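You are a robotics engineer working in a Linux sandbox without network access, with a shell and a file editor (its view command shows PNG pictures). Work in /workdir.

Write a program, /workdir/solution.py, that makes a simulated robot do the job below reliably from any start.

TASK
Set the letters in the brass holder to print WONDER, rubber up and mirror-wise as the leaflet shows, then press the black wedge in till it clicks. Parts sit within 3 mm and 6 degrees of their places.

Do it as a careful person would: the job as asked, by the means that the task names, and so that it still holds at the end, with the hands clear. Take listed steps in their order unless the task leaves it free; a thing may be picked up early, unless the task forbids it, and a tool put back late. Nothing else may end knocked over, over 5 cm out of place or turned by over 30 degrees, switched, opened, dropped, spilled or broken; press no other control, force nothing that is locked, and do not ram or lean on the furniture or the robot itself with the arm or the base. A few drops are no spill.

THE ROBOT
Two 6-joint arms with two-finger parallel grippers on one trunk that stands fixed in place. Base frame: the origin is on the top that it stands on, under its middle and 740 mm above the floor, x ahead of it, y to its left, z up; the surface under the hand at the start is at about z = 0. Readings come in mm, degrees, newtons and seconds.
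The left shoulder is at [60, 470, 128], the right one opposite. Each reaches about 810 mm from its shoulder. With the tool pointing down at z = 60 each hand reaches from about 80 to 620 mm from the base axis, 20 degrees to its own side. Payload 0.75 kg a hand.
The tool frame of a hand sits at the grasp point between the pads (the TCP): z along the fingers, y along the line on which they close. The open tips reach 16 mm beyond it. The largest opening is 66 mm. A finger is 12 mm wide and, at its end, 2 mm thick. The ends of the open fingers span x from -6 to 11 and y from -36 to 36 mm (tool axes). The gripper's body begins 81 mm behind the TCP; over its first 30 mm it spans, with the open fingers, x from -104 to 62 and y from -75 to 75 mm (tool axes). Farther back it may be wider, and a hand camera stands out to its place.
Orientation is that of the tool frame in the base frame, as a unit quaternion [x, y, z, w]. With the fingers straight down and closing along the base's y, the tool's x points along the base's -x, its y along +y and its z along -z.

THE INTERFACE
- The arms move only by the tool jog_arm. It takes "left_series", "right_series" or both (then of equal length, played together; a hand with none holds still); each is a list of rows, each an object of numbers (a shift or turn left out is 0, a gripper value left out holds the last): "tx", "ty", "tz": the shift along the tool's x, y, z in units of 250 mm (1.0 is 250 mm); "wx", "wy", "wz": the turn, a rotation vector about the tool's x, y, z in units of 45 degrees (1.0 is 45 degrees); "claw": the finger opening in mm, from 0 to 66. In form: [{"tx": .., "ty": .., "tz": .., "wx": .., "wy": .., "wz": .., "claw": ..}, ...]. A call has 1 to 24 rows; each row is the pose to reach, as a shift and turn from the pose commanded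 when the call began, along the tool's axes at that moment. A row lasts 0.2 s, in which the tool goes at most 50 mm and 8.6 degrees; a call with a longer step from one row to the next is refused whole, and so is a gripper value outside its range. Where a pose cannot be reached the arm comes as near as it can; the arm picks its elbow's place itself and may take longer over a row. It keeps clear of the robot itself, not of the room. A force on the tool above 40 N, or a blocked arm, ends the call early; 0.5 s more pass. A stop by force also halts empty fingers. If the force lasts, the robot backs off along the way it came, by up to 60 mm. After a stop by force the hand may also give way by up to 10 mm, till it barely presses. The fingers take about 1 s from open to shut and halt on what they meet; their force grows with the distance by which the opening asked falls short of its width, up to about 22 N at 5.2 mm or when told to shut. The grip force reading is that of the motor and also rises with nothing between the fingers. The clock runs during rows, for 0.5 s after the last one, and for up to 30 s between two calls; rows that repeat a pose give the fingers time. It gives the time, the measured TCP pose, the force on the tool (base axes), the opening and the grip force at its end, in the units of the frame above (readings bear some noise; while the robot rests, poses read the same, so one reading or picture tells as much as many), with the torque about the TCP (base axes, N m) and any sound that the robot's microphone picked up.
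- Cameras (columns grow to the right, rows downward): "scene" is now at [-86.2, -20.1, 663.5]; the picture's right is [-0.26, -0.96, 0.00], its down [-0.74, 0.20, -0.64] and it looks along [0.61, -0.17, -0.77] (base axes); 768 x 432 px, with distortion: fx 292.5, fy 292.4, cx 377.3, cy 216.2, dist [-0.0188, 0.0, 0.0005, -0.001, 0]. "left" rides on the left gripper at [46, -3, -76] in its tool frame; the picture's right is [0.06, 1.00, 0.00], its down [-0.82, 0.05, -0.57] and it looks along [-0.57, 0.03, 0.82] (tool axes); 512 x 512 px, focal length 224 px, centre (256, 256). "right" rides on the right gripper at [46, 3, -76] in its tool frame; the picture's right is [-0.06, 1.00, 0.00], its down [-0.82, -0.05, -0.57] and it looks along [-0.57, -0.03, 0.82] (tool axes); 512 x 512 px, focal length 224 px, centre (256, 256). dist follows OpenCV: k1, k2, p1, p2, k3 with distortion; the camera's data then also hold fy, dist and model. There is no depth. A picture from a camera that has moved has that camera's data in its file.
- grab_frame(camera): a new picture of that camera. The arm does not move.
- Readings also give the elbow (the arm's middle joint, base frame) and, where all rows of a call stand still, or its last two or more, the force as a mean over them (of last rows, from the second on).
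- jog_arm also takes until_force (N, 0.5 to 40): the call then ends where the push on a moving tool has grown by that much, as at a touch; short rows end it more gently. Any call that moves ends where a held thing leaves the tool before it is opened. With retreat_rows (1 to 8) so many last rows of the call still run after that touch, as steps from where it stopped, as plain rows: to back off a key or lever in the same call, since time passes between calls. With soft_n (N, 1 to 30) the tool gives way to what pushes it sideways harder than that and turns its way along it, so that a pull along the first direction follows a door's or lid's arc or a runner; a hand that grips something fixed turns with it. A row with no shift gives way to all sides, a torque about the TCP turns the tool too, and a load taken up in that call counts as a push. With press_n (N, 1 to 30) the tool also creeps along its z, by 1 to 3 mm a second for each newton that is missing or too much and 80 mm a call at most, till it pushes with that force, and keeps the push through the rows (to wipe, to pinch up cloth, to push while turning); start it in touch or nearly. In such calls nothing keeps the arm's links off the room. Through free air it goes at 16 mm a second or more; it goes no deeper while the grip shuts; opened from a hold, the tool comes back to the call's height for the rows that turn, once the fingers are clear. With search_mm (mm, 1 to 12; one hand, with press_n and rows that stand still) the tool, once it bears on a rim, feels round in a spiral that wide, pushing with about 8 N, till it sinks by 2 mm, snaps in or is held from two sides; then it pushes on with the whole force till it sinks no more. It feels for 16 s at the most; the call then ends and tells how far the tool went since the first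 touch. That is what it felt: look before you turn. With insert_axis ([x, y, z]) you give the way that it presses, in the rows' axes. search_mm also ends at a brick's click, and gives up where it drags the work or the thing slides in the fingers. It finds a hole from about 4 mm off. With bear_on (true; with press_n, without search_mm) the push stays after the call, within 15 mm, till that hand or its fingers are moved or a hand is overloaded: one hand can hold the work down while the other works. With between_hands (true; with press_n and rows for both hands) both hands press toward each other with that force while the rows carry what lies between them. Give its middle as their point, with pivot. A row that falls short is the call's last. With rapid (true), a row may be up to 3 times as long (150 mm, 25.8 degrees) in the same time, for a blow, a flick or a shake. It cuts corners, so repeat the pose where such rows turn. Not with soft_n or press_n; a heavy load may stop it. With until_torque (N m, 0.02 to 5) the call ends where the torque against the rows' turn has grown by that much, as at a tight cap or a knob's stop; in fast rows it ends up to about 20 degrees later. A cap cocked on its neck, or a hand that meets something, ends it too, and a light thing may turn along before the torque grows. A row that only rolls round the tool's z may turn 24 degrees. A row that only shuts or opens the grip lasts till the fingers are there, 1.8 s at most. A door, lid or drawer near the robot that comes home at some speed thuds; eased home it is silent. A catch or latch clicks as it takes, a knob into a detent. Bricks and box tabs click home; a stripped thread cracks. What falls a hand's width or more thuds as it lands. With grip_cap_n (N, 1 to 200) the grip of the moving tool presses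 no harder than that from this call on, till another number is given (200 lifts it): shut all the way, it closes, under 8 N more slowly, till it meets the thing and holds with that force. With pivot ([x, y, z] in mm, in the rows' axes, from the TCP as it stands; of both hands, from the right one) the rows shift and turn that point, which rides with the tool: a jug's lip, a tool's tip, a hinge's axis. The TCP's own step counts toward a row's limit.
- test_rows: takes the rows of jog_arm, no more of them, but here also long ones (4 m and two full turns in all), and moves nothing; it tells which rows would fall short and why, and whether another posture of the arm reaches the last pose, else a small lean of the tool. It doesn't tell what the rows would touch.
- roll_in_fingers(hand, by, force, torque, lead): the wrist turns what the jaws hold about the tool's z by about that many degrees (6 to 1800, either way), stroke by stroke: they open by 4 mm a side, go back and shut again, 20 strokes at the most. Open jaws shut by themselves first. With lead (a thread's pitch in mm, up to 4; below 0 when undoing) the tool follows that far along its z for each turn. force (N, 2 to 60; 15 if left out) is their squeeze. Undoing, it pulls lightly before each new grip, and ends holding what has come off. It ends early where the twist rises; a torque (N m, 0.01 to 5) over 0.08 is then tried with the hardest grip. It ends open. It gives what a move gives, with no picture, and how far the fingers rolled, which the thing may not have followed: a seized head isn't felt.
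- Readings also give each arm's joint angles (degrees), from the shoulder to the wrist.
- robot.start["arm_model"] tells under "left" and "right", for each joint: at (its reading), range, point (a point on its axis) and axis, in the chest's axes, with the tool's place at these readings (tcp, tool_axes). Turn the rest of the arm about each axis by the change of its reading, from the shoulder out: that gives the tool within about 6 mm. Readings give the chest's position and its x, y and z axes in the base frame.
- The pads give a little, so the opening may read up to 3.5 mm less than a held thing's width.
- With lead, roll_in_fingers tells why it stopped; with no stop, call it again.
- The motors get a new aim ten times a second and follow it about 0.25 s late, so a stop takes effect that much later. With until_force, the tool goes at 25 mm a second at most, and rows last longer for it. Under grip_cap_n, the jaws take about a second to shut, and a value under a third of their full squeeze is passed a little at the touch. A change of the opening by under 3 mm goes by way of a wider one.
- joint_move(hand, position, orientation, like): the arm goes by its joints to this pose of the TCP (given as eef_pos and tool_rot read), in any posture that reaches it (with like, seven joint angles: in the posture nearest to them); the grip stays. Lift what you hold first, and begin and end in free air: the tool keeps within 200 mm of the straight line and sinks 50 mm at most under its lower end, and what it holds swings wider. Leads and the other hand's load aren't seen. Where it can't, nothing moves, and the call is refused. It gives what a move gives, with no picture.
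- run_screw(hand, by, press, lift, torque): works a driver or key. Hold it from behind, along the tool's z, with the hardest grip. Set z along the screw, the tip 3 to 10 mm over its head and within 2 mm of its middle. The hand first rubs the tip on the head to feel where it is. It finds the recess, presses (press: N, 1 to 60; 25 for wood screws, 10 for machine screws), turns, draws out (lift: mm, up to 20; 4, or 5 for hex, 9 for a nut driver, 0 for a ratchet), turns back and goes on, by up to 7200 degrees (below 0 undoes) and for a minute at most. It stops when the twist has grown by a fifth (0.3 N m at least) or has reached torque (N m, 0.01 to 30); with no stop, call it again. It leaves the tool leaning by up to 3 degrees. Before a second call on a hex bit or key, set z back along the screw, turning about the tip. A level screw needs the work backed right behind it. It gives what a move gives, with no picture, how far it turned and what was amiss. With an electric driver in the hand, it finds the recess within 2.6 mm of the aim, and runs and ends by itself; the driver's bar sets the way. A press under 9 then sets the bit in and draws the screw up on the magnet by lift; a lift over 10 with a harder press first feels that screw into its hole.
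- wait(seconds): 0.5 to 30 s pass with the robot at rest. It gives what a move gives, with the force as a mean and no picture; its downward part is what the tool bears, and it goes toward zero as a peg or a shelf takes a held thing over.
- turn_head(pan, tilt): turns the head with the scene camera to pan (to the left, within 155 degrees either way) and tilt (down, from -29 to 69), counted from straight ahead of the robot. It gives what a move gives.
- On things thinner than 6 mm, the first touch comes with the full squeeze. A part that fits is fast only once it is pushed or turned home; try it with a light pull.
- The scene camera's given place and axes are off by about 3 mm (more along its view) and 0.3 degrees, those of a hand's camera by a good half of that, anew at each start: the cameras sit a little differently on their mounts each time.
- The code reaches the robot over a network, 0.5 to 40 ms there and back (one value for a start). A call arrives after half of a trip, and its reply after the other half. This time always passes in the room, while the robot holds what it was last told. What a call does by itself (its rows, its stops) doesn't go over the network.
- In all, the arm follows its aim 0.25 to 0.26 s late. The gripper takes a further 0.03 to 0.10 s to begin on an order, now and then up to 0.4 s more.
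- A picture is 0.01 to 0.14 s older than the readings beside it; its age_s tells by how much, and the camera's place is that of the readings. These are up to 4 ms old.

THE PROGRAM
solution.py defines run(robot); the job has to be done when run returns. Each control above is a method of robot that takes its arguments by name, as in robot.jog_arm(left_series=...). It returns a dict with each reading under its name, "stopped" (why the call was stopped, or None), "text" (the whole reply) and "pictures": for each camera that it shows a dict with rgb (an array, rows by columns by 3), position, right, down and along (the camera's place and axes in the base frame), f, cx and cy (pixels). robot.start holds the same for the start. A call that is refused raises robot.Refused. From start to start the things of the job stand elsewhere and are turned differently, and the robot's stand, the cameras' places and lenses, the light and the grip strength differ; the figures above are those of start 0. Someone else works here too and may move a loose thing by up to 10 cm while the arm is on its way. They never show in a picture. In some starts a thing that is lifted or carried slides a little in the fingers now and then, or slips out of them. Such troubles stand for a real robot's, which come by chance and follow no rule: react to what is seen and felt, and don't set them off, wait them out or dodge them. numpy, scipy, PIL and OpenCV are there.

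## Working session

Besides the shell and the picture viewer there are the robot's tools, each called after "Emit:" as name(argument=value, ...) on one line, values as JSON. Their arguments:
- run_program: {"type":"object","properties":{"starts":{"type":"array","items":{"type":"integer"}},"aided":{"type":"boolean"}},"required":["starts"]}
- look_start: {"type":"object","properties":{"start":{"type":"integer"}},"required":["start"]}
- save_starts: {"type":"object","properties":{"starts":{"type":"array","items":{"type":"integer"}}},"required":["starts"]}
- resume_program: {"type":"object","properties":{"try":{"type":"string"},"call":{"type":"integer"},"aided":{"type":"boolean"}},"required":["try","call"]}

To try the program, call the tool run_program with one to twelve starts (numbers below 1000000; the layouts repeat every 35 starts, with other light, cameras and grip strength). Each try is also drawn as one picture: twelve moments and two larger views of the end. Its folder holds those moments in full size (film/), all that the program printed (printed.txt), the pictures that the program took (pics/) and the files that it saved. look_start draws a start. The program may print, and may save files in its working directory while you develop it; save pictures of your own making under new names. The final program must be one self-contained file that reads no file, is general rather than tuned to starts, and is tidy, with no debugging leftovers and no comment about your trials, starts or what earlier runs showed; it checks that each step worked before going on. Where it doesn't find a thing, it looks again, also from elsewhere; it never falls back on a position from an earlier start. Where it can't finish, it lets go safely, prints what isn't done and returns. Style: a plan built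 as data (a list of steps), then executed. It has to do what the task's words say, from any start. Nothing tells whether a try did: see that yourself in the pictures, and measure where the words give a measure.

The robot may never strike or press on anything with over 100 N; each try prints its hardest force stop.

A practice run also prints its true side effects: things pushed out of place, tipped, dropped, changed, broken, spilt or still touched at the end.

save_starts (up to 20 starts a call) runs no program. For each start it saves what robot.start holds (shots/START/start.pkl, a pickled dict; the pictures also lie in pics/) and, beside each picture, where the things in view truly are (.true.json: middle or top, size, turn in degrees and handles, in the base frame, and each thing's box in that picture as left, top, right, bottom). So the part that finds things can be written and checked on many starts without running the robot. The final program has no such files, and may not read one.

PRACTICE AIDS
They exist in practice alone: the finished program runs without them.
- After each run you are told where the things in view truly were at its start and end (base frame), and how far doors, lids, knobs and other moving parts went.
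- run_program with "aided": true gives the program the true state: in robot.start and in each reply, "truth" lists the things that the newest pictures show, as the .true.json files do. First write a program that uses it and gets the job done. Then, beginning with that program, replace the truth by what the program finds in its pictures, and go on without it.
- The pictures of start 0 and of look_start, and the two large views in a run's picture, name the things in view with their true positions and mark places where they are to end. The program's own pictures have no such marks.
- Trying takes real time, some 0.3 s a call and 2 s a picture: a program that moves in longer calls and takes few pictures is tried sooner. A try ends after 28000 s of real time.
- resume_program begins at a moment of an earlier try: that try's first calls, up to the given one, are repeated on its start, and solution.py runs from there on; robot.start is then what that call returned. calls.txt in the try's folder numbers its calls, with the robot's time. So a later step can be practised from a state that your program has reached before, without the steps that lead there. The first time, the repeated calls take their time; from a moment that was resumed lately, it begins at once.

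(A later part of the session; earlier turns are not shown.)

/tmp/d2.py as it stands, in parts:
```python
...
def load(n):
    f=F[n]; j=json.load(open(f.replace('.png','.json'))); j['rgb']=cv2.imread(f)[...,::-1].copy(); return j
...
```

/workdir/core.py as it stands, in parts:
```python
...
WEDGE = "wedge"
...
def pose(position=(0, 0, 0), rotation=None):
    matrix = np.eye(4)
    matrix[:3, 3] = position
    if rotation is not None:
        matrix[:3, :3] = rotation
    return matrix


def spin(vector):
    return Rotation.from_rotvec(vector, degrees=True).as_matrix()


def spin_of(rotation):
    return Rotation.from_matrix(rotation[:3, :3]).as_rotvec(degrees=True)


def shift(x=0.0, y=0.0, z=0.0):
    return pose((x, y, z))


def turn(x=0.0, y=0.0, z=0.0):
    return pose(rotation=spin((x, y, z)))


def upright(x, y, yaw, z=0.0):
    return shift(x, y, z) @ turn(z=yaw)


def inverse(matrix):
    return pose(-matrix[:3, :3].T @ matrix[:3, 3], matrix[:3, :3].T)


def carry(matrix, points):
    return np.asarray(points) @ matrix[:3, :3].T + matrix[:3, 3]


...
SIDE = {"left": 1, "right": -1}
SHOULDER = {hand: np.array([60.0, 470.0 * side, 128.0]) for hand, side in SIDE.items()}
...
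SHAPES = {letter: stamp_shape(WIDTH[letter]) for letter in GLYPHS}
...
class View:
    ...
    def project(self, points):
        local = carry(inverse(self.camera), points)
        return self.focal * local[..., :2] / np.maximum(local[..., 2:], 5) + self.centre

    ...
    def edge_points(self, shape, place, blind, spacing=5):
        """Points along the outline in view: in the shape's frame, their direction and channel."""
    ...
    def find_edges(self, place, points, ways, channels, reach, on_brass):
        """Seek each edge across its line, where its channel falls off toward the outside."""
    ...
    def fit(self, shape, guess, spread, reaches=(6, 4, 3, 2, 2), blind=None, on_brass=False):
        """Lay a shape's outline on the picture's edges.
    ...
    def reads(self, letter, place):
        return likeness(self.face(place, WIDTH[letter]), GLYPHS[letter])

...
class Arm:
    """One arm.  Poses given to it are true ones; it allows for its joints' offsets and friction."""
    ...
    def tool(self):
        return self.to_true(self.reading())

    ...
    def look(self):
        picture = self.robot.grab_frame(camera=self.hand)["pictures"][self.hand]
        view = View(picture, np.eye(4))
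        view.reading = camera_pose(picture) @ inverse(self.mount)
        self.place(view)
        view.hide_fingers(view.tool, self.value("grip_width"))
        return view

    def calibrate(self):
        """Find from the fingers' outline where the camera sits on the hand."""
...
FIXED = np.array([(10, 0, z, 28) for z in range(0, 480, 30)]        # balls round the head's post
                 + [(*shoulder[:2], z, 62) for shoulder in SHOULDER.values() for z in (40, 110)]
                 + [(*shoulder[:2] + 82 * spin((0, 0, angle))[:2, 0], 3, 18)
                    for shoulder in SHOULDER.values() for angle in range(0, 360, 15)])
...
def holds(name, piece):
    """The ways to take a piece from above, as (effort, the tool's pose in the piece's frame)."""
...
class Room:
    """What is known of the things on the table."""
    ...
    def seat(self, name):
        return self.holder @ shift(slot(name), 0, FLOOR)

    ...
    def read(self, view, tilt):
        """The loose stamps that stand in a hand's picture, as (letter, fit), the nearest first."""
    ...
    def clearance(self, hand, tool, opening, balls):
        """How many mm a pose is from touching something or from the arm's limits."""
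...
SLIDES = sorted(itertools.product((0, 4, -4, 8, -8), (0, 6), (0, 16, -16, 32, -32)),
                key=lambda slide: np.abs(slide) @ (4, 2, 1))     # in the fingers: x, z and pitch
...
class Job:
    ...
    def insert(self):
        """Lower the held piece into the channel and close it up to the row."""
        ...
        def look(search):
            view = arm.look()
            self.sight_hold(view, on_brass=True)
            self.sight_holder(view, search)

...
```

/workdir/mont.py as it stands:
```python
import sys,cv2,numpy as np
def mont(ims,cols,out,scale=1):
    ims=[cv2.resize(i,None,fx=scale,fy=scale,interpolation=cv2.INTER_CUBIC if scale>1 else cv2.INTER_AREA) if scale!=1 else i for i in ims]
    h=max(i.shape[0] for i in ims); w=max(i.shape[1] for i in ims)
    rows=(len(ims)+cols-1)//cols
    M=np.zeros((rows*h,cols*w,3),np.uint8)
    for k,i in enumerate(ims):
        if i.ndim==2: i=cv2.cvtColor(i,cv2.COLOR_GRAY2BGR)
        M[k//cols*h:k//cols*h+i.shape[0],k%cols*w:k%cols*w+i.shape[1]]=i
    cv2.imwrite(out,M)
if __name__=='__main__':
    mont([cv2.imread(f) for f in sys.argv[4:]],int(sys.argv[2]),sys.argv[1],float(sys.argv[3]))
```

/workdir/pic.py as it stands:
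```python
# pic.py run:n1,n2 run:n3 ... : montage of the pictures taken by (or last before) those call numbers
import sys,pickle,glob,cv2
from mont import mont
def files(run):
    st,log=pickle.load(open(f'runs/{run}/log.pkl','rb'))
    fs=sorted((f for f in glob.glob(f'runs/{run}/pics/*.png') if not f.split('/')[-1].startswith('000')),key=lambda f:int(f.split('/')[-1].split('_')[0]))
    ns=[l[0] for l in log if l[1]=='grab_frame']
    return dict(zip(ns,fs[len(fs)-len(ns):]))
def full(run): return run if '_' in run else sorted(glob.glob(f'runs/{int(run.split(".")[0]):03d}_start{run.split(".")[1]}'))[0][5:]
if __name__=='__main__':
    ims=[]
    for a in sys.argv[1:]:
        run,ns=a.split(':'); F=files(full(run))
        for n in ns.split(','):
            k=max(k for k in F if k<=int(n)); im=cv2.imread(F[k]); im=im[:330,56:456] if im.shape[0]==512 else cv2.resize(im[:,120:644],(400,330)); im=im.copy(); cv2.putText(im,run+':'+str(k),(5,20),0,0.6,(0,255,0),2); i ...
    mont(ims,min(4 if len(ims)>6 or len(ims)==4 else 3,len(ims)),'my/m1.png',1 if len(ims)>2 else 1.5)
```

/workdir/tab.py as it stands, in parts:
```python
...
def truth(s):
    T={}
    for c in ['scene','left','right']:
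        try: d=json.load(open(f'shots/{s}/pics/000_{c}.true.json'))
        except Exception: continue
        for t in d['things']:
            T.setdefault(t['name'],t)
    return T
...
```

View /workdir/my/m1.png

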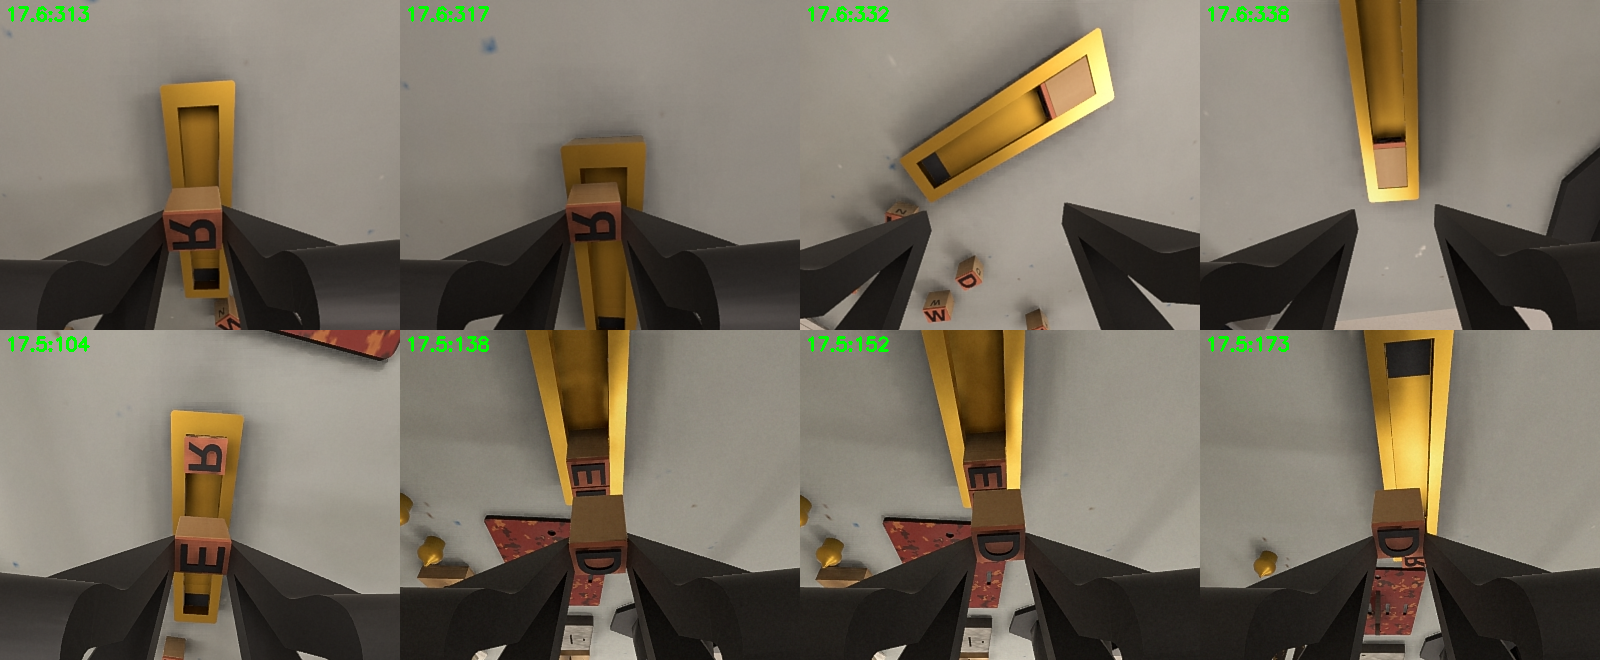

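```bash
cd /workdir && cat tab.py; cat > /tmp/d3.py <<'E'
import sys; sys.path.insert(0,'/workdir')
from core import *
from tab import truth
class A:
    def can_take(s,t): return True
for s in range(35):
    T=truth(s); h=T['brass letter holder']
    room=Room({'left':A(),'right':A()}); room.holder=upright(*h['centre'][:2],h['yaw']); room.leaflet=upright(430,-200,0)
    out=[]
    for hand in ('right','left'):
        d=[np.hypot(*(room.seat(n)[:3,3]-SHOULDER[hand])[:2]) for n in ('R',WEDGE)]
        cl=[]
        for n in ('R','D','W'):
            hs=[hd for e,hd in holds(n,np.eye(4)) if e==0 and abs(hd[1,1])>.99]
            cl.append('/'.join('%4d'%max(-99,min(room.clearance(hand,shift(z=z)@room.seat(n)@hd,32,FIXED) for z in (0,50))) for hd in hs))
        out.append('%s d %d-%d %s'%(hand[0],*d,' '.join(cl)) if min(d)<640 else '')
    print(s,np.int32(h['centre'][:2]),int(h['yaw']),*out)
E
python3 /tmp/d3.py
```

```text
import json,pickle,glob
import numpy as np
def truth(s):
    T={}
    for c in ['scene','left','right']:
        try: d=json.load(open(f'shots/{s}/pics/000_{c}.true.json'))
        except Exception: continue
        for t in d['things']:
            T.setdefault(t['name'],t)
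    return T
if __name__=='__main__':
  for s in range(35):
    T=truth(s)
    d=pickle.load(open(f'shots/{s}/start.pkl','rb'))
    out=[]
    for n in ['brass letter holder']+[f'letter {c} stamp' for c in 'wonderas']+['locking wedge']:
        t=T.get(n)
        k='H' if 'holder' in n else ('K' if 'wedge' in n else n[7].upper())
        out.append(f"{k}({t['centre'][0]:.0f},{t['centre'][1]:.0f},{t['yaw']:.0f}{',T%d'%t['tilt'] if t['tilt'] else ''})" if t else f'{k}(-)')
    print(s,' '.join(out))
    print('    L',d['left_eef_pos'],'R',d['right_eef_pos'],d['head pan, tilt'],d['pictures']['scene']['position'], d['pictures']['scene']['f'], d['pictures']['left']['f'])
0 [ 235 -272] 178 r d 304-231   25/  25   25/  25   13/   9 
1 [ 299 -206] -153 r d 411-301   25/  15   25/  19   25/  25 
2 [ 298 -189] -82 r d 409-332   25/  25   25/  25   25/  25 
3 [ 265 -253] -111 r d 353-245   25/  17   25/  23   25/  25 
4 [ 253 -241] 169 r d 331-275   25/  25   25/  25   25/  25 
5 [223 115] -83 r d 661-553  -90/ -85  -62/ -56   -5/   0 l d 335-446  -18/  25   13/  25    9/  25
6 [ 197 -231] -4 r d 255-305   12/  14   23/  25   25/  25 
7 [278  67] -1 r d 561-603    9/   8    0/  -1  -21/ -23 l d 432-489   25/  25   25/  25   25/  25
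8 [128 -22] 67 r d 396-510    6/   6    6/   6    1/  16 l d 547-447    6/   6    6/   6   12/  16
9 [ 180 -325] 47 r d 129-246  -80/ -75  -51/ -46  -30/   5 
10 [ 197 -296] -56 r d 245-211    8/   6    0/   0    3/   4 
11 [ 294 -161] 76 r d 334-442   25/  25   25/  25   24/  25 l d 722-625  -99/ -99  -99/ -99  -71/ -67
12 [369 -83] -10 r d 469-525   25/  25   25/  25   23/  -9 l d 598-672  -25/ -28  -43/ -46  -82/ -86
13 [336  12] 79 r d 500-611   24/  25   20/  25  -16/ -22 l d 579-492  -11/  -6   12/  17   25/  25
14 [ 252 -298] 1 r d 216-304   -8/  -3   14/  19   25/  25 
15 [263 127] -28 r d 642-623  -70/ -68  -63/ -62  -53/ -52 l d 349-449   20/  23   25/  25   25/  25
16 [ 242 -265] 0 r d 239-316    4/   7   23/  25   25/  25 
17 [ 281 -120] 1 r d 384-448   25/  25   25/  25   25/  25 l d 612-652  -40/ -41  -48/ -50  -69/ -71
18 [ 229 -312] 49 r d 173-289  -23/ -19  -18/   0  -23/  25 
19 [ 401 -328] 80 r d 341-404   25/  25   22/  22   13/  13 
20 [ 398 -228] 116 r d 410-429   -1/   0   10/  12   25/  25 
21 [462 -23] 95 r d 562-642  -34/ -33  -31/ -31  -52/ -56 l d 685-588  -99/ -99  -87/ -82  -36/ -31
22 [ 327 -219] -131 r d 424-308   25/ -23   25/ -22   25/ -19 
23 [233  89] -44 r d 613-561  -43/ -40  -27/ -24    0/   2 l d 364-473   25/  25   25/  25   20/  25
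24 [ 362 -172] -90 r d 467-385   25/  25   25/  25   25/  25 
25 [ 378 -199] -160 r d 473-363  -31/   1   -6/  19   25/  25 
26 [ 415 -166] 2 r d 423-514   25/  25   25/   6  -12/ -44 
27 [ 420 -406] -120 r d 405-330  -21/ -19   -8/  -6   17/  19 
28 [ 256 -251] 92 r d 254-338   25/  25   25/  25   25/  25 
29 [429  42] -170 r d 674-590  -99/ -98  -79/ -75  -35/ -31 l d 597-537  -74/ -41  -49/ -16    1/  23
30 [ 284 -306] -2 r d 234-325   13/  17   25/  25   25/  25 
31 [  88 -231] -128 r d 292-192   25/  25   21/  16  -33/ -37 
32 [ 301 -274] 59 r d 256-366   25/  25   25/  25   14/  25 
33 [ 193 -155] 82 r d 285-398   15/  25    9/  25    1/  25 l d 694-584  -99/ -99  -93/ -87  -35/ -29
34 [ 222 -190] 38 r d 270-378   25/  25   25/  25   20/  25 
```

```bash
cd /workdir && cat > off.py <<'E'
# offline helpers: rebuild views of a logged run
import sys,pickle,re,time,json,cv2; sys.path.insert(0,'/workdir')
from core import *
from pic import files,full
from mont import mont
np.set_printoptions(suppress=True,precision=1,linewidth=200)
class Run:
    def __init__(s,run):
        s.run=run=full(run); s.F=files(run); s.start,s.log=pickle.load(open(f'runs/{run}/log.pkl','rb')); s.Refused=Exception
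        s.arms={h:Arm(s,h) for h in SIDE}; s.lines=open(f'runs/{run}/res.txt').read().splitlines()
        for h in SIDE:
            n=[n for n in s.F if h in s.F[n]][0]; s.at(n); s.arms[h].calibrate()
    def at(s,n):
        f=s.F[n]; j=json.load(open(f.replace('.png','.json'))); j['rgb']=cv2.imread(f)[...,::-1].copy(); s.p=j
        rep=[l[3] for l in s.log if l[0]<n and 'clock' in l[3] and 'right_eef_pos' in l[3]]
        for a in s.arms.values(): a.reply=rep[-1] if rep else s.start
        s.hand='left' if 'left' in f else 'right'
    def grab_frame(s,camera): return {'pictures':{camera:s.p}}
    def view(s,n):
        s.at(n); return s.arms[s.hand].look()
    def truth(s,n):
        return {t['name']:t for t in [l for l in s.log if l[0]==n][0][3].get('truth') or []}
def overlay(v,shape,place,blind=None,brass=False,box=(200,140,310,280),k=3,label=''):
    x0,y0,x1,y1=box
    im=cv2.resize(np.uint8(np.clip(v.rgb[y0:y1,x0:x1,::-1],0,255)),None,fx=k,fy=k,interpolation=cv2.INTER_CUBIC)
    pts,ways,ch=v.edge_points(shape,place,blind)
    if len(pts):
        e,o,c=v.find_edges(place,pts,ways,ch,2,brass)
        for p,q,ok in zip(v.project(carry(place,pts)),e,c):
            cv2.circle(im,tuple(np.int32((p-(x0,y0)+.5)*k)),2,(0,255,0) if ok and np.linalg.norm(p-q)<1 else (0,0,255),-1)
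    cv2.putText(im,label,(5,20),0,0.6,(255,0,0),2); return im
E
cat > /tmp/d4.py <<'E'
from off import *
r=Run('17.6'); hold=pose((3.9,.4,31.2),spin((.3,-179.9,1.6))); name='R'
v=r.view(317); ims=[]; fits=[]
for x,z,p in SLIDES:
    g=v.tool@shift(x,0,z+12)@turn(y=p)@shift(z=-12)@inverse(hold); free=abs(hold[:3,1])
    f=v.fit(SHAPES[name],g,np.r_[1+7*free,4-3*free],blind=v.blind*0,on_brass=True); d=hold@inverse(v.tool)@f.pose
    fits.append((f.share,f.count,v.reads(name,f.pose),d[:3,3],spin_of(d),f.pose))
fits.sort(key=lambda f:-f[0]-f[2])
for f in fits[:8]: print('%.2f %d %.2f'%f[:3],*f[3:5])
ims=[overlay(v,SHAPES[name],f[5],v.blind*0,True) for f in (fits[0],fits[3],max(fits,key=lambda f:f[0]))]
print(max(fits,key=lambda f:f[0])[:5])
mont(ims,3,'my/m1.png',1)
E
PYTHONPATH=. python3 /tmp/d4.py
```

```text
Traceback (most recent call last):
  File "/tmp/d4.py", line 1, in <module>
    from off import *
  File "/workdir/off.py", line 2, in <module>
    import sys,pickle,re,time,json,cv2; sys.path.insert(0,'/workdir')
    ^^^^^^^^^^^^^^^^^^^^^^^^^^^^^^^^^^
ModuleNotFoundError: No module named 'cv2'
```

View /workdir/my/m1.png

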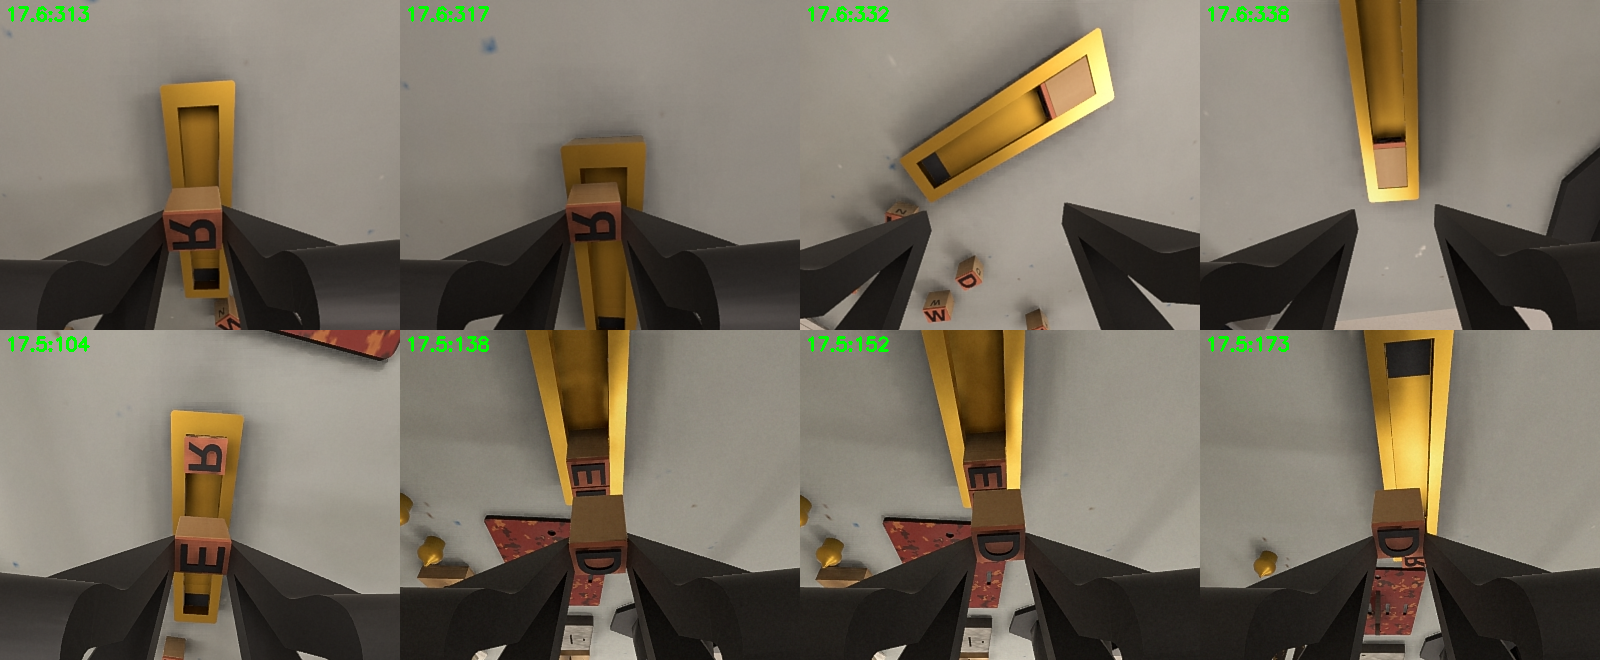

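```bash
cd /workdir && mkdir -p t && cp /tmp/d4.py d4.py && python3 d4.py; rm d4.py; rmdir t
```

```text
0.82 37 0.87 [-0.5 -0.2 -5.7] [-0.7  0.1  0.2]
0.82 37 0.87 [-0.5 -0.2 -5.7] [-0.7  0.1  0.2]
0.82 37 0.85 [-0.6 -0.2 -5.6] [-0.8  0.2  0.2]
0.80 36 0.87 [-0.5 -0.2 -5.8] [-0.7  0.1  0.2]
0.80 36 0.87 [-0.5 -0.2 -5.8] [-0.7  0.1  0.2]
0.67 28 0.90 [ 2.4 -0.  -6.1] [-0.3 -5.3  0.5]
0.67 28 0.89 [ 2.1  0.  -6. ] [-0.3 -4.7  0.5]
0.87 33 0.68 [14.4  0.3 -3.5] [  0.1 -30.2   0.4]
(np.float64(0.868421052631579), np.int64(33), 0.6798955798149109, array([14.4,  0.3, -3.5]), array([  0.1, -30.2,   0.4]))
```

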